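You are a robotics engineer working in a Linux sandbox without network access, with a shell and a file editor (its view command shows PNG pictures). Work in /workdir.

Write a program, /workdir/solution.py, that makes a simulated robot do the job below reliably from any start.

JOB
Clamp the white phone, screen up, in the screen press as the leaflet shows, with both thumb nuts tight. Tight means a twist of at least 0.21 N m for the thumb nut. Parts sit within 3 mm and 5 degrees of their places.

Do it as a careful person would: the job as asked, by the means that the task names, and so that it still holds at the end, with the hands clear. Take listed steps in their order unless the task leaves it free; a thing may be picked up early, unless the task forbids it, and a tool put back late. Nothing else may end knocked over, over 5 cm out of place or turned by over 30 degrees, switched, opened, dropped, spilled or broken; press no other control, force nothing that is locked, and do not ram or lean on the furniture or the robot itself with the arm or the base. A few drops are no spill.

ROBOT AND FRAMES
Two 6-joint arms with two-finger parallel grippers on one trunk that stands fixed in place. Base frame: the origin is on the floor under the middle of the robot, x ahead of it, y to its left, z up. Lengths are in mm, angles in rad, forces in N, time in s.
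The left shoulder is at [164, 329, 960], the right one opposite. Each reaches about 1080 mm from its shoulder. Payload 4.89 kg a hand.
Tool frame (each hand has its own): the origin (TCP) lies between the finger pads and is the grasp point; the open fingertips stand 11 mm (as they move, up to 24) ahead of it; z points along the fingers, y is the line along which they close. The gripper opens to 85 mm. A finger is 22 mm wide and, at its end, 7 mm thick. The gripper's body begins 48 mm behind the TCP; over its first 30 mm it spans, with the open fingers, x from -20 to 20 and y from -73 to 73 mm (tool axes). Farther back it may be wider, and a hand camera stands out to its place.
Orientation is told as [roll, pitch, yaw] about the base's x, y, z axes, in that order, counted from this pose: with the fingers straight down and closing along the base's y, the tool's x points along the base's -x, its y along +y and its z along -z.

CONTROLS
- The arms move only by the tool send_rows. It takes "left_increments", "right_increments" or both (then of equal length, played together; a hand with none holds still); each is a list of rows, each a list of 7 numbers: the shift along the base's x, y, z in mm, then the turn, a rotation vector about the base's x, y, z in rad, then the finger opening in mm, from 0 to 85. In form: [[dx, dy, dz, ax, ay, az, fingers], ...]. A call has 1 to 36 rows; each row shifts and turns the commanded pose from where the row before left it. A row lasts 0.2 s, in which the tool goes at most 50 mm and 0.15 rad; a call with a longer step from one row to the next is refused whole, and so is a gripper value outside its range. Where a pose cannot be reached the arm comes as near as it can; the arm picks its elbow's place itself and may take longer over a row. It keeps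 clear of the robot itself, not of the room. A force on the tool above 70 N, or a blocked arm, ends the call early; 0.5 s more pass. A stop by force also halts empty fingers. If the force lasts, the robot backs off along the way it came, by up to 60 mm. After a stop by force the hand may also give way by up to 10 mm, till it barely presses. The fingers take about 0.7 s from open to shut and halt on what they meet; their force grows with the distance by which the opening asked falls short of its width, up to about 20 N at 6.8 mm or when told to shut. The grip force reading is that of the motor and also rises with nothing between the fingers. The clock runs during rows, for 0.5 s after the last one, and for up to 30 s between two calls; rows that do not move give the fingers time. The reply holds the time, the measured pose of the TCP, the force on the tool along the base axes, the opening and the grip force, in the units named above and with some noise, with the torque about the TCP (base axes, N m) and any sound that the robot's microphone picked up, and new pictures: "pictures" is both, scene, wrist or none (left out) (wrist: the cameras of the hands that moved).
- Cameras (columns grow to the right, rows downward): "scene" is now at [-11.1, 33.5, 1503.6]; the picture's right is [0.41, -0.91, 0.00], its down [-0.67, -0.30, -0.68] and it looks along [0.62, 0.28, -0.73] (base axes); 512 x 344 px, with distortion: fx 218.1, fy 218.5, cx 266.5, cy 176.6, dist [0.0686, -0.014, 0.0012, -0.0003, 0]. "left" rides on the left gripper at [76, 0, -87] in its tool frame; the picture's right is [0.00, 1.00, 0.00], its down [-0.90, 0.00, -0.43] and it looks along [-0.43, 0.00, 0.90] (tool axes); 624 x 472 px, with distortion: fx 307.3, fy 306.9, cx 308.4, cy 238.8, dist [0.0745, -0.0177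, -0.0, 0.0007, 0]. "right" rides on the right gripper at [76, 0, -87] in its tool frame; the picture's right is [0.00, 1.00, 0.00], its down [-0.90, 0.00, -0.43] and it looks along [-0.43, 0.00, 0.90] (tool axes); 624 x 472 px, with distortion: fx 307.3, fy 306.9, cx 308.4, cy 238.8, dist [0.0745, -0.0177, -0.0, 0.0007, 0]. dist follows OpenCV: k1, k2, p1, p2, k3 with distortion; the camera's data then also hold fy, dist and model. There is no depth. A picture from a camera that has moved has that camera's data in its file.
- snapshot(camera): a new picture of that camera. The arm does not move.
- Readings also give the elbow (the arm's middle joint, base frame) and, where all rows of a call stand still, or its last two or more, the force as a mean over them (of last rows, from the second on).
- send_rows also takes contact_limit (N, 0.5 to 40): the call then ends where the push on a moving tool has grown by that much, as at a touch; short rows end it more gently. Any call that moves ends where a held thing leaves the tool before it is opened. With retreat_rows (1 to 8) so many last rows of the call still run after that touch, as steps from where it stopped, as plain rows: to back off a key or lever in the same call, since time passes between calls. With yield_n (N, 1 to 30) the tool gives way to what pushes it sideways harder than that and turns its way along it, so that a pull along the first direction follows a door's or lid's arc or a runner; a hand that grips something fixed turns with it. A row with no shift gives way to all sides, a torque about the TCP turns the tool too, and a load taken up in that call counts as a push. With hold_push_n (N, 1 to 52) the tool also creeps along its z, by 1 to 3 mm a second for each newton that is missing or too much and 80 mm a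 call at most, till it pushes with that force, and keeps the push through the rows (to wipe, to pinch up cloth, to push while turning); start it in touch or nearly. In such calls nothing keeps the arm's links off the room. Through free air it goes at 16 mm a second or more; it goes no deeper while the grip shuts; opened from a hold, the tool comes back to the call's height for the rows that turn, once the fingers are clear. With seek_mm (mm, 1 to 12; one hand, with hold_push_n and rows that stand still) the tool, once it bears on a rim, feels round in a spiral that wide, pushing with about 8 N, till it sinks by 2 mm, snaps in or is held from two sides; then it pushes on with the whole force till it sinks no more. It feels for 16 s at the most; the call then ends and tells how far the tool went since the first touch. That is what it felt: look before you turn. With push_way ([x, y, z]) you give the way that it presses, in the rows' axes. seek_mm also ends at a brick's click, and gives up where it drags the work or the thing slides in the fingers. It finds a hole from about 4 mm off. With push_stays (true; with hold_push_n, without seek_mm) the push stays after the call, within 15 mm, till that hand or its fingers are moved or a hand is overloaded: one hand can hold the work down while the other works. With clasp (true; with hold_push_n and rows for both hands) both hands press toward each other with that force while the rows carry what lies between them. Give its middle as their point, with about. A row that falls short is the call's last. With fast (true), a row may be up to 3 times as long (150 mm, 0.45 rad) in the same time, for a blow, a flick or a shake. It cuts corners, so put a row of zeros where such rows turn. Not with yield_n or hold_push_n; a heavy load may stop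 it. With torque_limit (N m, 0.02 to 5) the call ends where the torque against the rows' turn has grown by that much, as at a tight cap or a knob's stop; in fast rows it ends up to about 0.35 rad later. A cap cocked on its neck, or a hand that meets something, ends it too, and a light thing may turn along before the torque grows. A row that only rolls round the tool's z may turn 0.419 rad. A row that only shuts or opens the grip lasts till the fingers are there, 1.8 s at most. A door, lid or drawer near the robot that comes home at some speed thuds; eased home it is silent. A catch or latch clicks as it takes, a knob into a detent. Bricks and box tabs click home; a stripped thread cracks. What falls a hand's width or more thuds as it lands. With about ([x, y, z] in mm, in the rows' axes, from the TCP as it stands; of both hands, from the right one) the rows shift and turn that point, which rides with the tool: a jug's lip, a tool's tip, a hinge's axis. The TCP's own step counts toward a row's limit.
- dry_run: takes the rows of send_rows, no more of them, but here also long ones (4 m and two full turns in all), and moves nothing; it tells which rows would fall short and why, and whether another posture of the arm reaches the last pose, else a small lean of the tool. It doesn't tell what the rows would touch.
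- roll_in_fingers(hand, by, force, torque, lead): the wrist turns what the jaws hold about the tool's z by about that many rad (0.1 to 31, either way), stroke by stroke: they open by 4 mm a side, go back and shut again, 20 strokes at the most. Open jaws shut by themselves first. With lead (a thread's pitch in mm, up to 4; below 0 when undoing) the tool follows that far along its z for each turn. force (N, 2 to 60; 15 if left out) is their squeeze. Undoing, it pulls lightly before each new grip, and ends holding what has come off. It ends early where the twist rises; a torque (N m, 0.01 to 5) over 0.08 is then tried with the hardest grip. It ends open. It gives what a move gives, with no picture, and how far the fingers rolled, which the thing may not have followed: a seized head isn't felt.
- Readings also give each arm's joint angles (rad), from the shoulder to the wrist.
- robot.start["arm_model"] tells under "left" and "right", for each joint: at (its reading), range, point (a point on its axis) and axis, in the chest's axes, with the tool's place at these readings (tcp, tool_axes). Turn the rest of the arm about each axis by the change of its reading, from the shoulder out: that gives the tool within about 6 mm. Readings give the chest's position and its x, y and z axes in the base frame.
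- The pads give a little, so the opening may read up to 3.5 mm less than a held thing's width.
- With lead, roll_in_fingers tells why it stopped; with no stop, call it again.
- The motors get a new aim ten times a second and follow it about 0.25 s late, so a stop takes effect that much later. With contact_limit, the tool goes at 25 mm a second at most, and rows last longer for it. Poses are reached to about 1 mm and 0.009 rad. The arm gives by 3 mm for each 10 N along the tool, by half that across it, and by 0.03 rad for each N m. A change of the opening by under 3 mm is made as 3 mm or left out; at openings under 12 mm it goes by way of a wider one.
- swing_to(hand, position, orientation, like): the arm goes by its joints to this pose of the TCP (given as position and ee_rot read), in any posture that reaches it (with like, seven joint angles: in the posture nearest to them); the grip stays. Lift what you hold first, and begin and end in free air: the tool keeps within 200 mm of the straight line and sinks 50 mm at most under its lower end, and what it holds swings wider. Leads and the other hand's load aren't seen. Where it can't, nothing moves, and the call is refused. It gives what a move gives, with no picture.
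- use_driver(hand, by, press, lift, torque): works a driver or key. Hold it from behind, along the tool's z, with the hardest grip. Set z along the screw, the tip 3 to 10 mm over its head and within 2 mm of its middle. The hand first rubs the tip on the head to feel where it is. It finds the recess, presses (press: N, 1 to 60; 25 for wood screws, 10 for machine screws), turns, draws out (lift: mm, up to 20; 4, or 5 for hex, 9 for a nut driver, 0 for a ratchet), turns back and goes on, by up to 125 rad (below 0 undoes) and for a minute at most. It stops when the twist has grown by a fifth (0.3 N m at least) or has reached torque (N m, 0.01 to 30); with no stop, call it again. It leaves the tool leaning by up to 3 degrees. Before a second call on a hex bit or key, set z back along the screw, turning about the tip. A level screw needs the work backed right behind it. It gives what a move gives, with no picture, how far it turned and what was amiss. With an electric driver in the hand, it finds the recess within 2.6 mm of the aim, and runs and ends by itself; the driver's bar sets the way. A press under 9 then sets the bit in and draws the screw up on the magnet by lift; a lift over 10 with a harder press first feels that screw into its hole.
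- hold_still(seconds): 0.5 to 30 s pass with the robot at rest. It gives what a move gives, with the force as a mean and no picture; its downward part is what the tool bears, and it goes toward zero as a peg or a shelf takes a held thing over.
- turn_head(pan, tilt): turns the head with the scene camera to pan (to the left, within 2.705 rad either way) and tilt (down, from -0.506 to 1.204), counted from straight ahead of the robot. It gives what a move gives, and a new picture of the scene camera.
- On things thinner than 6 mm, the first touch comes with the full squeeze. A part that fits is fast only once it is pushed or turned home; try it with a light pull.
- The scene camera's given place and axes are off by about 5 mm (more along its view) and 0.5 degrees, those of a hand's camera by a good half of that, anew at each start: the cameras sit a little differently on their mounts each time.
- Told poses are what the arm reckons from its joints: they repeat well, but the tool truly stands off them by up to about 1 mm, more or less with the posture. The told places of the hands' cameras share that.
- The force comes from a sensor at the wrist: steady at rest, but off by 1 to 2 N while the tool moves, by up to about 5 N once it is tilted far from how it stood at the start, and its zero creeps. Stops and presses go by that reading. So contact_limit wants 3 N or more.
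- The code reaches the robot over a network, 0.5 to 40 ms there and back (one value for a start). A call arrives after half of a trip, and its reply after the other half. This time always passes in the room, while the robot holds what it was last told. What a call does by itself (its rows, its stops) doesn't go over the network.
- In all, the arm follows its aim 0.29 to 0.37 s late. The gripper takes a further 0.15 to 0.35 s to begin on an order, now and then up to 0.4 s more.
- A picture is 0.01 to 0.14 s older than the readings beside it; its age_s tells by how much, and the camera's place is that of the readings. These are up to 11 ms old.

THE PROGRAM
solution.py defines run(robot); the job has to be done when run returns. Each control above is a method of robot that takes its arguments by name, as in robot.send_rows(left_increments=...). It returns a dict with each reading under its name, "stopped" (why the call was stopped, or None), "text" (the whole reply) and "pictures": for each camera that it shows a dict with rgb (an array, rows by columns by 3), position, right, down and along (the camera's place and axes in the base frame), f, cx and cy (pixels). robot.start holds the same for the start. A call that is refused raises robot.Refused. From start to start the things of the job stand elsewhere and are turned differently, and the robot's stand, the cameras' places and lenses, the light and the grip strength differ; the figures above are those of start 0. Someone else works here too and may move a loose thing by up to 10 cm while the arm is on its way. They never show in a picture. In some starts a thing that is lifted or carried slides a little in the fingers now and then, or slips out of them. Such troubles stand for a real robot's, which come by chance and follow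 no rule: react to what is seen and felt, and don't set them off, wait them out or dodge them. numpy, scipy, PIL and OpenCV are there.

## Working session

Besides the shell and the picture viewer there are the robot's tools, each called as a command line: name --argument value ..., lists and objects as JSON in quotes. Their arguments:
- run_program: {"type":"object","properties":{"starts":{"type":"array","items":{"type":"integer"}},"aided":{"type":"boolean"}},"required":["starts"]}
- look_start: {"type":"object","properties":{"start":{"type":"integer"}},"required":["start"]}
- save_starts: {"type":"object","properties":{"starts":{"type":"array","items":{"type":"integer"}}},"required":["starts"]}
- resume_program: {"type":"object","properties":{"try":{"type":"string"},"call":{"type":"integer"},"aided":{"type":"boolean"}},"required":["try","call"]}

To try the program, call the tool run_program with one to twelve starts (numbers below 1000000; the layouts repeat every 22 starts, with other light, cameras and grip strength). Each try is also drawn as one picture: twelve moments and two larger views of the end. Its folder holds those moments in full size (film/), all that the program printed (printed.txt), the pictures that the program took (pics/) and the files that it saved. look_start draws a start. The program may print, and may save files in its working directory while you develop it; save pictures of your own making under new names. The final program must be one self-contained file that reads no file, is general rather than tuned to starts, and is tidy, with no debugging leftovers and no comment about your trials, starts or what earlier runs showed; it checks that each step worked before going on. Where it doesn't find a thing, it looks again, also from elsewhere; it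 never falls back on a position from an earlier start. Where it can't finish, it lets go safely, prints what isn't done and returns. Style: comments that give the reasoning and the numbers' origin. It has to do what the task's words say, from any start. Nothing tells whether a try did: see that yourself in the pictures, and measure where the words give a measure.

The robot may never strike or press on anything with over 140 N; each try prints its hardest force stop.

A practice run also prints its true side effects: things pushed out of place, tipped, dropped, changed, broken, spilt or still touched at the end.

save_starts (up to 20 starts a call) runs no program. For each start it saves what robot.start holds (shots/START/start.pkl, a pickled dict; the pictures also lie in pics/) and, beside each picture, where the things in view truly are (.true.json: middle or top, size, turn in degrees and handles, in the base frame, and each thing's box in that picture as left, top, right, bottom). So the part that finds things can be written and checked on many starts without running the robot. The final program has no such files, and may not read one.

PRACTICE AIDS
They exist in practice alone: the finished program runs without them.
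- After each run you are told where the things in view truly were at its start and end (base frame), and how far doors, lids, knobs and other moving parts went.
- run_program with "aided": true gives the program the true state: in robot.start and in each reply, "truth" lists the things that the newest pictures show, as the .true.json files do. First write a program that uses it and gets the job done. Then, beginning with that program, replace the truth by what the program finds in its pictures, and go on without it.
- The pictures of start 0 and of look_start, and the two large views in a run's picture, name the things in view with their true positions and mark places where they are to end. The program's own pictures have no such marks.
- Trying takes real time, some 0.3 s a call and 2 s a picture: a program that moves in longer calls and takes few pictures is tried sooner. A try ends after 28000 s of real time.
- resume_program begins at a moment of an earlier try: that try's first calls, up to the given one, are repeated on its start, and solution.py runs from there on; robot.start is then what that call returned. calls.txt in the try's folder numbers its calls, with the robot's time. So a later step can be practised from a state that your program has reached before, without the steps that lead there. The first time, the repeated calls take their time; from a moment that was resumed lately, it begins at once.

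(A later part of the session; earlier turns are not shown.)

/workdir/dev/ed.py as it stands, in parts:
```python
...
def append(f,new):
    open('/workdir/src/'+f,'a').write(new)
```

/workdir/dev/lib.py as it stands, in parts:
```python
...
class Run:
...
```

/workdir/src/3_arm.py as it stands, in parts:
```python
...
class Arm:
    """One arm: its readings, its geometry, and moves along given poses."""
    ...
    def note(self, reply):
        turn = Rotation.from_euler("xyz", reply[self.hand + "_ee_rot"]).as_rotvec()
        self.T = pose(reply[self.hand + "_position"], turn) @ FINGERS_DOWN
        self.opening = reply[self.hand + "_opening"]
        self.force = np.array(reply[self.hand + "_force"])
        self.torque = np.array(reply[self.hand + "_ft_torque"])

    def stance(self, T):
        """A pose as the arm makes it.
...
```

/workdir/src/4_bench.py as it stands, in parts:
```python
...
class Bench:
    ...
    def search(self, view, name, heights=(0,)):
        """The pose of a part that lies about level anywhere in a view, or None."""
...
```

```bash
cd /workdir; grep -c 'leant' runs/0*/log.txt | grep -v ':0'; cat > dev/t28.py <<'E'
exec(open('/workdir/dev/lib.py').read())
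class R: start=pickle.load(open('/workdir/shots/6/start.pkl','rb'))
rows=[]
for d in sorted(glob.glob('/workdir/runs/0[123]*_start*')):
    try: c=pickle.load(open(d+'/calls.pkl','rb')); r=Run(d.split('/')[-1])
    except Exception: continue
    if isinstance(c,tuple): c=c[0]
    if r.hand!='right': continue
    a=Arm(R,'right'); wall=round((r.frame[1,3]+15)/50)*50-15-370
    out=[]
    for i,(n,k,o) in enumerate(c):
        if n!='send_rows' or 'right_increments' not in k: continue
        a.note(o); s,fe,sl=a.stance(a.T); m=re.search(r'leant on something, up to (\d+)',o['text'])
        out.append((i,fe[1]-wall-45,o['right_elbow'][1]-wall,int(m[1]) if m else 0,*np.degrees(s[[0,3,4]]),*fe[[0,2]],o['right_elbow'][0],o['right_elbow'][2]))
    out=np.array(out); hit=out[out[:,3]>0]; free=out[out[:,3]==0]
    print(d[14:],wall,'free min',free[free[:,1].argmin()].round(1)[1:],'hits',len(hit))
    if len(hit): print(hit[np.argsort(-hit[:,1])][:int(sys.argv[1])].round(1))
E
python3 dev/t28.py 14
```

```text
runs/016_start1/log.txt:4
runs/018_start1/log.txt:2
runs/020_start23/log.txt:1
runs/020_start26/log.txt:45
runs/020_start43/log.txt:2
runs/030_start101/log.txt:6
runs/030_start102/log.txt:26
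runs/030_start111/log.txt:27
020_start23 -585 free min [   1.1  103.8    0.   -12.7   20.4   -1.9  619.7  957.4  364.9 1249.8] hits 1
[[  96.     1.8  107.2   17.   -12.6   20.3   -2.1  620.   988.2  350.1 1266. ]]
020_start24 -635 free min [   7.4  140.9    0.   -18.2   -0.1   -0.1  576.9 1024.8  309.  1296.8] hits 0
020_start25 -585 free min [  20.5  118.1    0.    -7.7   -0.1   -0.2  846.4 1108.3  458.1 1101. ] hits 0
020_start26 -585 free min [  -0.2  113.1    0.   -10.2    0.3   -0.1  766.1 1158.1  386.1 1227.2] hits 45
[[ 121.     9.6  117.    58.    -9.4    0.6    0.2  767.2 1135.2  389.9 1223.1]
 [ 118.     9.5  118.    38.    -9.4    0.6   -0.4  767.2 1152.9  387.  1227.1]
 [ 136.     9.3  117.1   36.    -9.5    0.6    0.3  765.5 1135.1  388.9 1224.1]
 [ 133.     9.2  116.9   54.    -9.5    0.3    0.4  767.1 1143.2  389.  1225.1]
 [  97.     9.2  117.9   46.    -9.5    0.7    0.   766.1 1155.1  385.9 1228.1]
 [  88.     9.2  116.8   48.    -9.5    0.4   -0.1  767.3 1140.1  390.1 1224. ]
 [  79.     9.1  116.9   53.    -9.5    0.5   -0.   766.2 1125.8  392.  1222. ]
 [ 130.     9.   118.2   51.    -9.5    0.8    0.2  766.3 1161.   386.1 1228.9]
 [  70.     8.8  116.8   68.    -9.5    0.4    0.1  769.7 1129.   393.1 1219.1]
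 [  73.     8.8  117.1   49.    -9.5    0.7   -0.   766.5 1125.5  391.  1222.1]
 [ 115.     8.8  118.    33.    -9.5    0.6   -0.3  767.3 1196.2  381.9 1232.8]
 [  82.     8.7  117.    52.    -9.5    0.5   -0.   767.  1125.2  392.  1220.9]
 [  76.     8.6  117.1   65.    -9.5    0.5    0.1  766.  1127.3  390.9 1222.1]
 [  68.     0.1  111.9    7.   -10.1    0.1    0.   769.1 1109.9  396.9 1213. ]]
020_start27 -685 free min [  43.9  183.1    0.   -14.1   -0.1   -0.   787.5 1107.6  414.  1181. ] hits 0
020_start28 -585 free min [  17.3  115.9    0.    -8.5    0.2   -5.1  791.9 1015.4  432.2 1161. ] hits 0
020_start29 -585 free min [   9.1  115.     0.   -12.4   -0.3    0.1  597.1 1023.6  318.9 1292.9] hits 0
020_start39 -585 free min [  12.5  113.     0.    -8.6    1.4   -4.6  819.8  999.2  451.  1118.9] hits 0
020_start41 -685 free min [  18.8  167.     0.   -16.1   -0.4    0.1  781.7 1034.5  424.  1157. ] hits 0
020_start42 -585 free min [  35.6  126.1    0.    -7.2   -0.4    0.7  778.2 1034.3  419.  1183.9] hits 0
020_start43 -585 free min [   2.1  111.1    0.   -11.4    3.9   -3.9  679.2 1033.   362.1 1254.1] hits 2
[[ 203.     2.3  110.1    7.   -11.3    3.1   -3.9  682.  1020.2  369.1 1246.9]
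 [ 202.     0.8  109.1    9.   -11.5    3.6   -3.3  680.1 1021.5  366.9 1248. ]]
029_start26 -585 free min [   9.3  113.1    0.   -10.1    7.9   -5.3  719.3 1019.2  390.  1223.1] hits 0
029_start30 -585 free min [   3.2  111.1    0.   -12.7   -0.4    0.1  608.6 1010.1  333.  1281.2] hits 0
029_start31 -685 free min [  32.1  177.     0.   -15.    -0.     0.1  787.2 1105.8  415.1 1176.9] hits 0
029_start32 -585 free min [   8.4  114.     0.   -10.5    0.7   -4.7  697.5 1033.4  372.  1244.1] hits 0
029_start33 -635 free min [   9.   138.9    0.   -16.7    3.3   -4.1  620.5 1016.8  337.1 1273.1] hits 0
029_start34 -585 free min [  28.2  123.1    0.    -7.9    0.1    0.1  771.3 1034.6  414.9 1190. ] hits 0
029_start35 -585 free min [  17.7  116.     0.    -8.    -0.3    0.   839.8 1035.4  458.1 1101.8] hits 0
029_start36 -585 free min [   4.   110.1    0.    -9.5   -0.9    0.3  798.5 1035.6  431.9 1158.9] hits 0
029_start38 -635 free min [  15.5  144.     0.   -12.6    0.2    0.1  782.3 1102.2  410.1 1190.2] hits 0
029_start40 -585 free min [   2.1  111.1    0.   -13.3    5.    -0.3  587.9 1018.7  317.  1294.1] hits 0
030_start100 -585 free min [   3.1   93.     0.   -13.4   -1.1   62.4  580.7  875.   391.9 1216.2] hits 0
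030_start101 -585 free min [   4.6   94.9    0.   -13.    -3.2   62.3  589.2  881.7  390.9 1217.1] hits 6
[[ 336.   191.4  200.9   15.     5.9   -0.1   -0.1  689.2 1110.5  337.  1280.1]
 [ 332.     3.2   93.1   33.   -13.3   -2.    62.9  582.3  874.6  392.9 1214.9]
 [ 331.     3.2   94.    19.   -13.3   -2.1   62.8  582.8  883.6  388.1 1220.9]
 [ 333.     3.2   93.    35.   -13.3   -2.6   62.9  582.6  874.3  393.  1213.9]
 [ 334.     2.7   96.9   45.   -13.4   -2.8   62.8  582.9  904.8  377.  1235.1]
 [ 335.     2.6   96.    20.   -13.4   -1.9   62.8  581.4  905.1  376.2 1234.8]]
030_start102 -585 free min [   2.9  110.     0.    -9.6    0.1    0.6  794.4 1035.1  429.  1162.9] hits 26
[[  98.    39.3  136.2   13.    -9.1    1.5   -8.5  605.8 1101.1  284.9 1320.1]
 [ 109.    38.5  135.8   11.    -9.2    1.5   -8.3  604.9 1100.6  284.1 1319.9]
 [ 118.     8.2  116.1   78.   -12.8   -0.6   -0.   582.2 1026.7  309.  1301. ]
 [ 106.    -0.9  110.8   29.   -13.8    0.1   -0.2  581.7 1026.3  308.9 1299.9]
 [ 108.    -1.   115.1   15.   -13.8    0.1   -0.2  582.  1058.9  292.  1313. ]
 [  96.    -1.   115.    19.   -13.8   -0.6   -0.1  580.1 1059.7  289.8 1313.9]
 [  95.    -1.1  111.1   10.   -13.9   -0.6   -0.1  579.9 1028.2  307.  1302. ]
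 [ 107.    -1.1  115.1   27.   -13.8    0.2   -0.1  580.8 1058.6  292.  1313. ]
 [  97.    -1.2  115.     9.   -13.9   -0.7   -0.1  580.  1059.7  289.8 1313.9]
 [ 113.    -1.2  112.1    8.   -13.9    0.5   -0.3  578.9 1033.7  303.  1304.1]
 [ 111.    -1.2  112.1    7.   -13.9    0.5   -0.3  578.9 1033.8  303.  1304.1]
 [  94.    -1.2  111.1   72.   -13.9   -0.6   -0.1  579.8 1028.2  307.  1302. ]
 [  88.    -1.2  112.1   18.   -13.9    0.6   -0.5  579.8 1034.9  303.9 1304.1]
 [  90.    -1.3  112.1   29.   -13.9    0.1   -0.5  580.6 1035.2  303.9 1304.1]]
030_start104 -635 free min [  10.5  144.9    0.   -13.2    5.7   -0.1  769.9 1208.9  388.  1220.9] hits 0
030_start105 -585 free min [   6.2  109.     0.    -8.7   18.7    7.7  846.   978.5  468.1 1064.9] hits 0
030_start106 -585 free min [   1.7  110.     0.   -10.2   -1.3   -5.3  753.1 1035.7  404.  1202.9] hits 0
030_start107 -685 free min [   5.4  130.1    0.   -25.4   -6.5   62.1  528.7  884.7  360.  1228.9] hits 0
030_start108 -585 free min [  33.9  126.     0.    -7.4   -0.8    1.   780.4 1036.9  419.8 1183.1] hits 0
030_start109 -585 free min [   1.4  110.     0.   -11.5    3.6   -3.6  679.1 1020.2  367.  1249.1] hits 0
030_start111 -585 free min [   2.4  100.     0.   -13.7   35.     1.3  570.8  938.1  353.9 1260. ] hits 27
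[[  97.     3.6  102.1   10.   -13.6   34.5    1.5  569.2  942.7  350.  1263.9]
 [ 112.     3.5  102.1   13.   -13.6   34.6    1.3  571.2  945.1  350.  1264. ]
 [ 124.     2.9   97.    76.   -13.7   34.7    1.5  568.8  914.7  366.  1246.1]
 [ 110.     2.8   96.9   72.   -13.7   34.6    1.3  571.   913.2  368.  1245.1]
 [  95.     2.8   97.2   62.   -13.7   34.6    1.6  568.3  911.1  367.9 1244. ]
 [  96.     2.7   97.2   11.   -13.7   34.5    1.6  568.5  911.3  367.9 1244. ]
 [ 111.     2.7   96.9    7.   -13.7   34.6    1.4  571.   912.9  368.  1245.1]
 [ 125.     2.7   97.1    8.   -13.7   34.6    1.7  568.8  914.3  367.1 1245.9]
 [ 104.     2.6   96.9   22.   -13.7   34.8    1.3  572.1  913.8  368.  1244.9]
 [ 107.     2.6   97.    42.   -13.7   34.8    1.3  572.4  913.6  368.1 1244. ]
 [ 105.     2.6   97.    24.   -13.7   34.7    1.3  572.4  913.9  369.  1243.9]
 [  89.     2.5   96.9   35.   -13.7   35.1    1.4  571.1  914.4  367.8 1245. ]
 [ 106.     2.5   97.    36.   -13.7   34.8    1.3  572.3  913.6  368.1 1244. ]
 [  92.     2.5   96.    50.   -13.7   34.8    1.5  571.   911.8  369.  1243.9]]
```

```bash
cd /workdir && ls && wc -l src/*.py && cat build.sh && cat src/1_shapes.py
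```

```text
__pycache__
build.sh
dev
old
pics
runs
shots
solution.py
src
start0
view
  205 src/1_shapes.py
  359 src/2_vision.py
  136 src/3_arm.py
  234 src/4_bench.py
  900 src/5_job.py
   70 src/9_debug.py
 1904 total
cd /workdir
if [ "$1" = final ]; then cat src/[1-5]_*.py > solution.py; else cat src/[1-5]_*.py src/9_debug.py $2 > solution.py; fi
python3 -m py_compile solution.py
"""Clamp the phone in the screen press.

The leaflet's order is: green pad, phone (screen up), red pad, pressure plate (boss up),
bridge bar over both studs, two thumb nuts. One arm does it all. Every thing is found by
its colour and then measured by fitting its known outline to the hand camera's pictures.
Lengths are in mm, angles in rad, and a pose is a 4 x 4 matrix.
"""
import functools
import itertools
from collections import namedtuple

import cv2
import numpy as np
from numpy.linalg import inv, norm
from scipy.ndimage import gaussian_filter1d, maximum_filter1d
from scipy.optimize import differential_evolution
from scipy.spatial import ConvexHull
from scipy.spatial.transform import Rotation

# ---------------------------------------------------------------------------- geometry

UP = np.array([0.0, 0.0, 1.0])
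DEGREE = np.pi / 180
FINGERS_DOWN = np.diag([-1.0, 1.0, -1.0, 1.0])  # the tool at roll = pitch = yaw = 0


def pose(at=(0, 0, 0), turn=(0, 0, 0)):
    T = np.eye(4)
    T[:3, :3] = cv2.Rodrigues(np.array(turn, float))[0]
    T[:3, 3] = at
    return T


def apply(T, points):
    return np.asarray(points, float) @ T[:3, :3].T + T[:3, 3]


def moved(T, shift=(0, 0, 0), turn=(0, 0, 0)):
    """T shifted, and turned about its own origin, both along the base's axes."""
    return pose(T[:3, 3] + shift, turn) @ pose(-T[:3, 3]) @ T


def turn_between(A, B):
    return Rotation.from_matrix(B[:3, :3] @ A[:3, :3].T).as_rotvec()


def tilt(T):
    return np.arccos(np.clip(T[2, 2], -1, 1))


def heading(T):
    return np.arctan2(T[1, 0], T[0, 0])


def ramp(x, low, high):
    """0 at low, 1 at high, straight between them."""
    return np.clip((x - low) / (high - low), 0, 1)


# ------------------------------------------------------------------------------ shapes

class Solid:
    """A convex body. Its stuff says what it looks like; a traced one is used to measure."""

    def __init__(self, stuff, corners, traced=True):
        self.stuff, self.traced = stuff, traced
        self.corners = np.array(corners, float)
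        self.planes = np.unique(ConvexHull(self.corners).equations.round(6), axis=0)

    def entry(self, eyes, rays):
        """How far each ray runs before it enters the body; infinite where it misses."""
        outside = eyes @ self.planes[:, :3].T + self.planes[:, 3]
        rate = rays @ self.planes[:, :3].T + 1e-12
        run = -outside / rate
        near = np.where(rate < 0, run, 0).max(-1)
        far = np.where(rate > 0, run, np.inf).min(-1)
        return np.where(near < far, near, np.inf)


def box(xs, ys, zs):
    return list(itertools.product(xs, ys, zs))


def prism(plan, low, high):
    return [(x, y, z) for x, y in plan for z in (low, high)]


def face(plan, z):
    return prism(plan, z - 0.04, z)


def circle(radius, x=0.0, count=32):
    angles = np.arange(count) * 2 * np.pi / count
    return [(x + radius * np.cos(a), radius * np.sin(a)) for a in angles]


def rounded(half_length, half_width, radius):
    return [(i * (half_length - radius + radius * np.cos(a)),
             j * (half_width - radius + radius * np.sin(a)))
            for i in (-1, 1) for j in (-1, 1) for a in np.linspace(0, np.pi / 2, 5)]


class Shape:
    """A rigid thing, with its origin in the middle of its underside and x along it.

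    The first solid is the face that it is searched by. grip is the range of heights over
    which its sides can be held.
    """

    def __init__(self, solids, grip=(0, 0)):
        self.solids, self.grip = solids, grip
        self.stuff = solids[0].stuff
        self.face = solids[0].corners.max(0)
        self.corners = np.concatenate([s.corners for s in solids])
        self.length, self.width, _ = np.ptp(self.corners, axis=0)
        self.height = self.corners[:, 2].max()
        self.round = self.length < 1.1 * self.width
        self.middle = np.mean(grip) * UP

    def underside(self, margin=0):
        """Points all over the underside, and over a margin around it."""
        half = np.array([self.length, self.width]) / 2 + margin
        points = np.array(box(*(np.linspace(-h, h, int(h / 3) + 2) for h in half), (0,)))
        return points[norm(points, axis=1) < 1.1 * half[0]] if self.round else points


# The sizes of the kit were triangulated from close pictures of the hand camera.
BASE_TOP, GUIDE_TOP, STUD_TOP = 12.0, 41.0, 74.0  # over the bench
STUD_X = 90.0  # each stud, from the middle of the press
THREAD_LEAD = 1.25  # M8
RIDGE = 45 * DEGREE  # from one ridge of a nut's knurl to the next, as the fingers feel them
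ON_THREAD = STUD_TOP - 3.5  # a nut slips this far over its stud before the thread begins


def press_shape():
    """Blue base, two black U-guides with chamfered lips (0.7 mm of play a side), studs."""
    solids = [Solid("blue", box((-111.7, 111.7), (-47.7, 47.7), (1.6, 11.2))
                    + box((-111.1, 111.1), (-47.1, 47.1), (1.0, 11.8)))]
    wall, lip = (BASE_TOP, GUIDE_TOP - 3), (GUIDE_TOP,)
    for i in (-1, 1):
        solids.append(Solid("black", box((66.7 * i, 71.6 * i), (-35.35, 35.35), wall)
                            + box((69.0 * i, 71.6 * i), (-35.35, 35.35), lip)))
        for j in (-1, 1):
            solids.append(Solid("black", box((46.1 * i, 66.7 * i), (30.45 * j, 35.35 * j), wall)
                                + box((46.1 * i, 66.7 * i), (32.8 * j, 35.35 * j), lip)))
        solids.append(Solid("steel", prism(circle(4.5, STUD_X * i, 12), BASE_TOP, STUD_TOP),
                            traced=False))
    return Shape(solids)


def pad_shape(colour, width=59.4):
    return Shape([Solid(colour, prism(rounded(65.9, width / 2, 6), 0.4, 8))], grip=(0, 8))


def faced_shape(stuff, plan, grip, *more):
    """A metal part: its sides mirror what is around it, so only the top face is traced."""
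    low, top = grip
    return Shape([Solid(stuff, face(plan, top)),
                  Solid("side", prism(plan, low, top - 0.05), traced=False), *more], grip)


def hand_shape(opening):
    """What the hand camera sees of the gripper: palm, fingers and their links."""
    end, half = fingertip(opening), opening / 2
    bodies = [box((-20, 20), (-40, 40), (-78, -52))]
    for j in (-1, 1):
        bodies.append(box((-11.5, 11.5), (j * (half - 0.3), j * (half + 8)), (end + 0.5,))
                      + box((-11.5, 11.5), (j * (half - 0.3), j * (half + 15)),
                            (end - 20, end - 40)))
        bodies.append(box((-15, 15), (j * (half + 4), j * (half + 31)), (end - 38, end - 60))
                      + box((-20, 20), (j * 6, j * 73), (-60, -78)))
    return Shape([Solid("hand", corners, traced=False) for corners in bodies])


def fingertip(opening):
    """How far the fingertips stand ahead of the TCP; from touching a table at each opening."""
    return float(np.interp(opening, (0, 24, 45, 60, 72, 85), (24.3, 24, 21.9, 19.2, 16.1, 11.1)))


PRESS = press_shape()
GUIDES_AND_STUDS = Shape(PRESS.solids[1:])
PHONE = Shape([Solid("neutral", face(rounded(66, 29.35, 6.8), 9.4)),  # the white rim
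               Solid("screen", face(rounded(64.1, 27.8, 4.9), 9.5)),
               Solid("side", prism(rounded(66, 29.7, 7), 0, 9.3), traced=False)], grip=(0, 9))
PLATE = faced_shape("grey", rounded(65.8, 29.6, 5.7), (0, 7.8),
                    Solid("steel", prism(circle(16, count=16), 7.8, 16), traced=False))
BAR = faced_shape("orange", rounded(105.85, 11.9, 0.1), (0, 9.9),
                  *[Solid("hole", face(circle(4.75, STUD_X * i), 9.95)) for i in (-1, 1)])
COLLAR = Solid("side", prism(circle(8, count=16), 0.1, 5), traced=False)
NUT = faced_shape("yellow", circle(14.57), (5, 14.95),  # a knurled disc on a narrow collar
                  Solid("hole", face(circle(4.29), 15)), COLLAR)
NUT_FROM_BELOW = Shape([Solid("yellow", face(circle(14.57), 5)), NUT.solids[1],
                        Solid("hole", face(circle(4.29), 0.05)), COLLAR])
# An A3 sheet that leans back by 30 degrees; the origin is the middle of its lower edge.
LEAFLET = Shape([Solid("paper", box((-213, 213), (-3, 195), (0,))
                       + box((-213, 213), (-3,), (8,))
                       + box((-213, 213), (146, 156), (268,)), traced=False)])

# Leaflet steps 2 to 6: each part lies on the one before. The nuts of step 7 lie on the bar.
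STACK = {"green pad": pad_shape("green"), "phone": PHONE, "red pad": pad_shape("red"),
         "pressure plate": PLATE, "bridge bar": BAR}
NUTS = ("first thumb nut", "second thumb nut")
PARTS = {**STACK, **{name: NUT for name in NUTS}}
SEAT_HEIGHT = dict(zip(PARTS, (BASE_TOP, 20.0, 29.3, 37.3, 53.3, 63.3, 63.3)))
```

```bash
cd /workdir && cat src/2_vision.py
```

```text
# ------------------------------------------------------------------------------ vision

# Hue ranges in degrees, wide enough for the cameras' colour casts.
HUES = {"red": (-15, 17), "orange": (19, 37), "yellow": (37, 66), "green": (82, 140),
        "table": (165, 204), "blue": (210, 268),
        "brass": (35, 140), "copper": (17, 90)}  # nut and bar with the sides that mirror the bench
# For a part's face: what the whole part looks like from any side, and what else looks so.
NEUTRALS = ("black", "grey", "neutral")
ANY_SIDE = {"green": ("green", ("yellow",)), "red": ("red", ()),
            "neutral": ("neutral", NEUTRALS), "grey": ("neutral", NEUTRALS),
            "orange": ("copper", ("yellow",)), "yellow": ("brass", ("yellow", "green"))}


class View:
    """One picture with its camera. told is the camera's pose as the robot gives it."""

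    def __init__(self, picture):
        self.rgb = picture["rgb"].astype(np.float32)
        self.lens = np.array([[picture["f"], 0, picture["cx"]],
                              [0, picture.get("fy", picture["f"]), picture["cy"]], [0, 0, 1]])
        self.dist = np.array(picture.get("dist", np.zeros(5)), float)
        axes = np.array([picture["right"], picture["down"], picture["along"]]).T
        self.told = pose(picture["position"], Rotation.from_matrix(axes).as_rotvec())
        self.T = self.told
        self.hand = []  # (shape, pose) of the gripper, where it is in the picture
        self.maps = {}

    def pixels(self, points):
        """Pixels of points in the camera's frame; the clips keep far ones from folding back."""
        x, y = np.clip(points[:, :2] / np.maximum(points[:, 2:], 1e-3), -3, 3).T
        k1, k2, p1, p2, k3 = self.dist
        r2 = np.minimum(x * x + y * y, 3.5)
        swell = 1 + r2 * (k1 + r2 * (k2 + r2 * k3))
        u = x * swell + 2 * p1 * x * y + p2 * (r2 + 2 * x * x)
        v = y * swell + 2 * p2 * x * y + p1 * (r2 + 2 * y * y)
        return np.stack([u, v], 1) * self.lens.diagonal()[:2] + self.lens[:2, 2]

    def project(self, T, points):
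        return self.pixels(apply(inv(self.T) @ T, points))

    def rays(self, uv):
        flat = cv2.undistortPoints(np.asarray(uv, float).reshape(-1, 1, 2), self.lens, self.dist)
        return np.c_[flat.reshape(-1, 2), np.ones(len(flat))] @ self.T[:3, :3].T

    def on_plane(self, uv, frame, z):
        """Where pixels lie on the plane at height z of a frame, in that frame."""
        eye, rays = apply(inv(frame), self.T[:3, 3]), self.rays(uv) @ frame[:3, :3]
        return (eye + rays * (z - eye[2]) / np.minimum(rays[:, 2:], -0.05))[:, :2]

    def grid(self, frame, xs, ys, z):
        """Pixels of a level grid in a frame, with rows along ys and columns along xs."""
        x, y = np.meshgrid(xs, ys)
        uv = self.project(frame, np.c_[x.ravel(), y.ravel(), np.full(x.size, z)])
        return uv.reshape(*x.shape, 2)

    def inside(self, uv, margin=0):
        size = np.array(self.rgb.shape[1::-1])
        return ((uv >= margin) & (uv <= size - 1 - margin)).all(-1)

    def likeness(self, stuff):
        """How much each pixel looks like that stuff, from 0 to 1."""
        if stuff not in self.maps:
            smooth = cv2.GaussianBlur(self.rgb, (0, 0), 0.7)
            hue, saturation, value = cv2.split(cv2.cvtColor(smooth, cv2.COLOR_RGB2HSV))
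            chroma = saturation * value
            if stuff in HUES:
                low, high = HUES[stuff]
                beyond = np.abs((hue - (low + high) / 2 + 180) % 360 - 180) - (high - low) / 2
                like = ramp(beyond, 3, -3) * ramp(saturation, 0.18, 0.32) * ramp(chroma, 10, 24)
            elif stuff == "black":
                like = ramp(value, 110, 70) * ramp(chroma, 36, 20)
            elif stuff == "grey":
                like = ramp(value, 55, 85) * ramp(saturation, 0.32, 0.2)
            else:  # neutral: the phone's screen is black, or white where it mirrors a lamp
                like = np.maximum(self.likeness("black"), ramp(saturation, 0.32, 0.2))
            self.maps[stuff] = like.astype(np.float32)
        return self.maps[stuff]

    def uncovered(self, things, grow=3):
        """1 at the pixels that show neither the gripper nor one of these things, else 0."""
        mask = np.ones(self.rgb.shape[:2], np.uint8)
        for shape, T in things + self.hand:
            for solid in shape.solids:
                rim = outline(self, solid, T, step=12)
                if rim:
                    cv2.fillPoly(mask, [np.round(rim[1]).astype(np.int32)], 0)
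        return cv2.erode(mask, np.ones((2 * grow + 1,) * 2, np.uint8)).astype(np.float32)


def sample(image, uv, border=cv2.BORDER_CONSTANT):
    uv = uv.astype(np.float32)
    return cv2.remap(image, uv[..., 0], uv[..., 1], cv2.INTER_LINEAR, borderMode=border)


def outline(view, solid, T, step=4):
    """A solid's silhouette, every few pixels: own points, pixels, outward normals, depths."""
    to_camera = inv(view.T) @ T
    seen = apply(to_camera, solid.corners)
    ahead = seen[:, 2] > 5
    if ahead.sum() < 3:
        return None
    corners, seen = solid.corners[ahead], seen[ahead]
    flat = seen[:, :2] / seen[:, 2:] * view.lens[0, 0]
    a = cv2.convexHull(flat.astype(np.float32), returnPoints=False).ravel()
    b = np.roll(a, -1)
    length = norm(flat[b] - flat[a], axis=1) + 1e-9
    ends = np.cumsum(length)
    count = int(np.clip(ends[-1] / step, 32, 500))
    along = (np.arange(count) + 0.5) * ends[-1] / count
    side = np.searchsorted(ends, along)
    a, b, share = a[side], b[side], 1 - (ends[side] - along) / length[side]
    share = share * seen[a, 2] / (share * seen[a, 2] + (1 - share) * seen[b, 2])  # perspective
    run = corners[b] - corners[a]
    points = corners[a] + run * share[:, None]
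    here = apply(to_camera, points)
    uv = view.pixels(here)
    du, dv = (view.pixels(apply(to_camera, points + 1e-3 * run)) - uv).T
    return points, uv, np.stack([dv, -du], 1) / (np.hypot(du, dv)[:, None] + 1e-12), here[:, 2]


def first_hit(view, uv, things):
    """Depth and stuff of the nearest known solid at each pixel."""
    rays, depth, stuff = view.rays(uv), np.full(len(uv), np.inf), np.full(len(uv), "", "U8")
    for shape, T in things:
        eye, own_rays = apply(inv(T), view.T[:3, 3]), rays @ T[:3, :3]
        passing = norm(np.cross(own_rays, eye), axis=1) / norm(own_rays, axis=1)
        near = np.flatnonzero(passing < norm(shape.corners, axis=1).max())
        for solid in shape.solids:
            run = solid.entry(eye, own_rays[near])
            nearer = run < depth[near]
            depth[near[nearer]], stuff[near[nearer]] = run[nearer], solid.stuff
    return depth, stuff


class Edges:
    """The picture's edges within reach pixels of where a shape's outline should be.

    A long reach goes by likeness alone, which is hard to mislead; a short one goes by the
    colours on both sides of the outline, which is good to a tenth of a pixel.
    """

    def __init__(self, view, shape, T, things, reach):
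        self.view, self.count, self.share = view, 0, 0.0
        rims = [(outline(view, s, T, 2 if s.stuff == "hole" else 4), s.stuff)
                for s in shape.solids if s.traced and (reach < 4 or s.stuff != "screen")]
        rims = [(*rim, np.full(len(rim[0]), stuff, "U8")) for rim, stuff in rims if rim]
        if not rims:
            return
        points, uv, normal, depth, stuff = (np.concatenate(column) for column in zip(*rims))
        # Keep what is in sight, with the same stuff within and a different one beyond.
        keep, everything = view.inside(uv, 5), things + view.hand + [(shape, T)]
        behind, hit = first_hit(view, uv - 2 * normal, everything)
        keep &= ((hit == stuff) | (hit == "screen") & (stuff == "neutral")) & (behind > depth - 15)
        glare = sample(view.rgb, (uv - 3 * normal)[None])[0, :, 0] > 100
        keep &= ~(glare & (stuff == "screen"))
        for gap in (1, 4):
            behind, hit = first_hit(view, uv + gap * normal, everything)
            keep &= (hit != stuff) & (behind > depth - 10) & (hit != "steel") & (hit != "hand")
        self.count, self.share = keep.sum(), keep[stuff != "screen"].mean()
        if not self.count:
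            return
        self.points, uv, self.normal, stuff = points[keep], uv[keep], normal[keep], stuff[keep]
        steps = np.arange(-reach - 4, reach + 4.1, 0.5)
        lines = uv[:, None] + steps[:, None] * self.normal[:, None]
        slope = (self.by_likeness(lines, stuff, shape.stuff) if reach > 4 and shape is not PHONE
                 else self.by_colour(lines, stuff, steps))
        favour = (np.abs(steps) <= reach) * np.exp(-0.5 * (steps / reach) ** 2)
        peaks = slope * (slope == maximum_filter1d(slope, 3)) * favour
        best = np.argmax(peaks, axis=1).clip(1, len(steps) - 2)
        before, peak, after = (slope[np.arange(self.count), best + k] for k in (-1, 0, 1))
        self.weight = ramp(peak, 0.3, 1) * (peaks.max(1) > 0)
        offset = steps[best] + 0.25 * (after - before) / np.maximum(2 * peak - before - after, 1e-9)
        self.found = uv + np.where(self.weight > 0, offset, 0)[:, None] * self.normal

    def by_likeness(self, lines, stuff, around_holes):
        profile = np.zeros(lines.shape[:2])
        for kind in set(stuff):
            like = -self.view.likeness(around_holes) if kind == "hole" else self.view.likeness(kind)
            profile[stuff == kind] = sample(like, lines[stuff == kind], cv2.BORDER_REPLICATE)
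        return -gaussian_filter1d(profile, 4, order=1, mode="nearest") / 0.06  # 1: a clear step

    def by_colour(self, lines, stuff, steps):
        colours = sample(self.view.rgb, lines, cv2.BORDER_REPLICATE)
        inner = colours[:, np.abs(steps + 2.75) < 1].mean(1)
        change = colours[:, np.abs(steps - 2.75) < 1].mean(1) - inner
        # Shade on a coloured thing scales its colour, so that kind of change counts little.
        own = inner / (norm(inner, axis=1, keepdims=True) + 1e-6)
        shade = own * (change * own).sum(1, keepdims=True)
        change -= 0.9 * np.isin(stuff, ("red", "green", "blue"))[:, None] * shade
        change /= norm(change, axis=1, keepdims=True) + 1e-6
        # The phone's rim is too thin to take its colour; it has more red than all around it.
        change[stuff == "screen"], change[stuff == "neutral"] = (1, 0, 0), (-1, 0, 0)
        profile = (colours * change[:, None]).sum(2)
        return gaussian_filter1d(profile, 1.8, order=1, mode="nearest") / 3  # 1: 20 grey levels

    def misfit(self, T):
        return ((self.view.project(T, self.points) - self.found) * self.normal).sum(1)


def solve(misfit, weight, start, spread, reach):
    """Robust least squares; each unknown is expected within its spread of zero.

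    Points along one edge err together, so each counts as if good to 1.5 pixels only.
    """
    x, scale = start / spread, max(0.4, reach / 4)
    for _ in range(5):
        error = misfit(x * spread)
        rates = np.array([misfit((x + 1e-3 * unit) * spread) - error
                          for unit in np.eye(len(x))]) / 1e-3
        pull = rates * weight / (1 + (error / scale) ** 2) / 1.5 ** 2
        x = x - np.linalg.solve(pull @ rates.T + np.eye(len(x)), pull @ error + x)
    return x * spread


# How far a pose may be from its guess: along and about the thing's own x, y and z.
LYING = np.array([20, 20, 0.4, 0.003, 0.003, 0.3])
ANYHOW = np.array([20, 20, 10, 0.2, 0.2, 0.3])
FIXED = np.array([0.4, 0.4, 0.3, 0.0015, 0.0015, 0.0015])
HELD = np.array([10, 1, 3, 0.015, 0.15, 0.02])
NOT_SLID = np.array([2, 1, 0.4, 0.015, 0.01, 0.02])
ON_STUD = np.array([0.3, 0.3, 5, 0.005, 0.005, 0.005])
FAR, NEAR, FINE = (14, 10, 6, 3, 2), (6, 3, 2), (3, 2)  # the reach of each round, in pixels


class Fit:
    """A shape's pose, fitted to its edges in some views.

    share is how much of the outline was in sight, match how much of that was met.
    """

    def __init__(self, views, shape, guess, things, spread, reaches=NEAR):
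        self.T, self.share, self.match = guess, 0.0, 0.0
        spread = spread * (1, 1, 1, 1, 1, 1e-6 if shape.round else 1)
        x = np.zeros(6)
        for reach in reaches:
            edges = [e for e in (Edges(v, shape, self.T, things, reach) for v in views) if e.count]
            if not edges:
                return

            def misfit(x):
                T = guess @ pose(x[:3], x[3:])
                return np.concatenate([e.misfit(T) for e in edges])

            weight = np.concatenate([e.weight for e in edges])
            x = solve(misfit, weight, x, spread, reach)
            self.T = guess @ pose(x[:3], x[3:])
        self.share = max(e.share for e in edges)
        self.match = np.mean((weight > 0.2) * ramp(np.abs(misfit(x)), 1.4, 0.6))

    @property
    def good(self):
        return self.share > 0.3 and self.match > 0.6


def matches(evidence, seen, xs, ys, template, reach, angles):
    """Slide and turn a template over a map: the peaks as (score, x, y, angle), best first.

    A perfect match scores 1, and still does with a quarter of it hidden.
    """
    cell = xs[1] - xs[0]
    span = cell * np.arange(-np.ceil(reach / cell), np.ceil(reach / cell) + 1)
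    x, y = np.meshgrid(span, span)
    best, turned = np.zeros_like(evidence), np.zeros_like(evidence)
    for angle in angles:
        cos, sin = np.cos(angle), np.sin(angle)
        within, around = template(x * cos + y * sin, y * cos - x * sin)
        kernel = (within / within.sum() - around / around.sum()).astype(np.float32) / 2
        total, share = (cv2.filter2D(image, -1, k, borderType=cv2.BORDER_CONSTANT)
                        for image, k in ((evidence, kernel), (seen, np.abs(kernel))))
        score = total / np.maximum(share, 0.75)
        turned[score > best], best = angle, np.maximum(best, score)
    rows, columns = np.nonzero((best == cv2.dilate(best, np.ones((13, 13)))) & (best > 0.3))
    return sorted(zip(best[rows, columns], xs[columns], ys[rows], turned[rows, columns]))[::-1]


def spot(view, shape, frame, things, heights=(0,), least=0.6):
    """Rough poses at which a shape may lie level at these heights of a frame, best first."""
    free, like = view.uncovered(things), view.likeness(shape.stuff)
    pixels = 3 * np.argwhere((cv2.erode(like, np.ones((3, 3))) * free)[::3, ::3] > 0.5)[:, ::-1]
    half_length, half_width, top = shape.face
    eye = apply(inv(frame), view.T[:3, 3])

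    def template(x, y):
        beyond = (np.hypot(x, y) - half_length if shape.round
                  else np.maximum(np.abs(x) - half_length, np.abs(y) - half_width))
        return (beyond < 0) & (beyond > -10), (beyond > 2) & (beyond < 10)

    found = []
    for height in heights if len(pixels) else ():
        plan = view.on_plane(pixels, frame, height + top)
        plan = plan[norm(plan - eye[:2], axis=1) < 1.8 * (eye[2] - height)]  # not too flat a view
        if len(plan):
            xs, ys = (np.arange(low - 30, high + 30, 2.5)
                      for low, high in zip(plan.min(0), plan.max(0)))
            uv = view.grid(frame, xs, ys, height + top)
            peaks = matches(sample((2 * like - 1) * free, uv), sample(free, uv), xs, ys, template,
                            np.hypot(half_length, half_width) + 12,
                            [0] if shape.round else np.arange(0, np.pi, 4 / half_length))
            found += [(score, frame @ pose((x, y, height), angle * UP))
                      for score, x, y, angle in peaks if score > least]
    return [T for _, T in sorted(found, key=lambda entry: -entry[0])]


def darkness(view, T, things):
    """The darkest fifth of the phone's or plate's face at T against the bench; NaN if hidden.

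    Both are of one size. The plate gives 0.65 or more, the screen 0.3 or less unless it glares.
    """
    uv = view.grid(T, np.linspace(-58, 58, 20), np.linspace(-23, 23, 9), 9)
    free, bench = sample(view.uncovered(things), uv) > 0.99, view.likeness("table") > 0.5
    if free.mean() < 0.4 or not bench.any():
        return np.nan
    value = view.rgb.max(2)
    return np.percentile(sample(value, uv)[free], 20) / np.median(value[bench])


class Silhouettes:
    """Finds a tumbled part, whose face may be hidden, by its silhouette in several views.

    Each view comes with a map that is above 0 where it may show the part, below where not.
    """

    def __init__(self, views, maps, shape):
        self.views, self.maps, self.shape = views, maps, shape
        self.hull = shape.corners[ConvexHull(shape.corners).vertices]

    def sums(self, T):
        """The maps' sum over the part's silhouettes, and their area."""
        total, area = 0.0, 1.0
        for view, values in zip(self.views, self.maps):
            uv = view.project(T, self.hull)
            low = np.clip(uv.min(0), 0, None).astype(int)
            high = np.clip(uv.max(0) + 2, 0, None).astype(int)
            patch = values[low[1]:high[1], low[0]:high[0]]
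            if patch.size:
                mask = np.zeros(patch.shape, np.uint8)
                rim = cv2.convexHull(np.round(16 * (uv - low)).astype(np.int32))
                count = cv2.countNonZero(cv2.fillConvexPoly(mask, rim, 1, shift=4))
                total, area = total + count * cv2.mean(patch, mask)[0], area + count
        return total, area

    def filled(self, T):
        return np.divide(*self.sums(T))

    def best(self, frame, near, rolls):
        """The best pose near a point of a frame, rolled about its x within those bounds."""
        shape, reach = self.shape, 15 + self.shape.length / 4
        slope = 0 if shape.round else np.arcsin(STUD_TOP / shape.length)

        def placed(x):
            turn = Rotation.from_euler("xyz", x[3:]).as_rotvec()
            return frame @ pose(x[:3], turn) @ pose(-shape.middle)

        bounds = [*np.add.outer(near, (-reach, reach)), (2, STUD_TOP + 15),
                  rolls, (-slope, slope), (-np.pi, np.pi)]
        found = differential_evolution(lambda x: -self.sums(placed(x))[0], bounds, tol=0.002,
                                       popsize=20, maxiter=120, polish=False)
        return placed(found.x)
```

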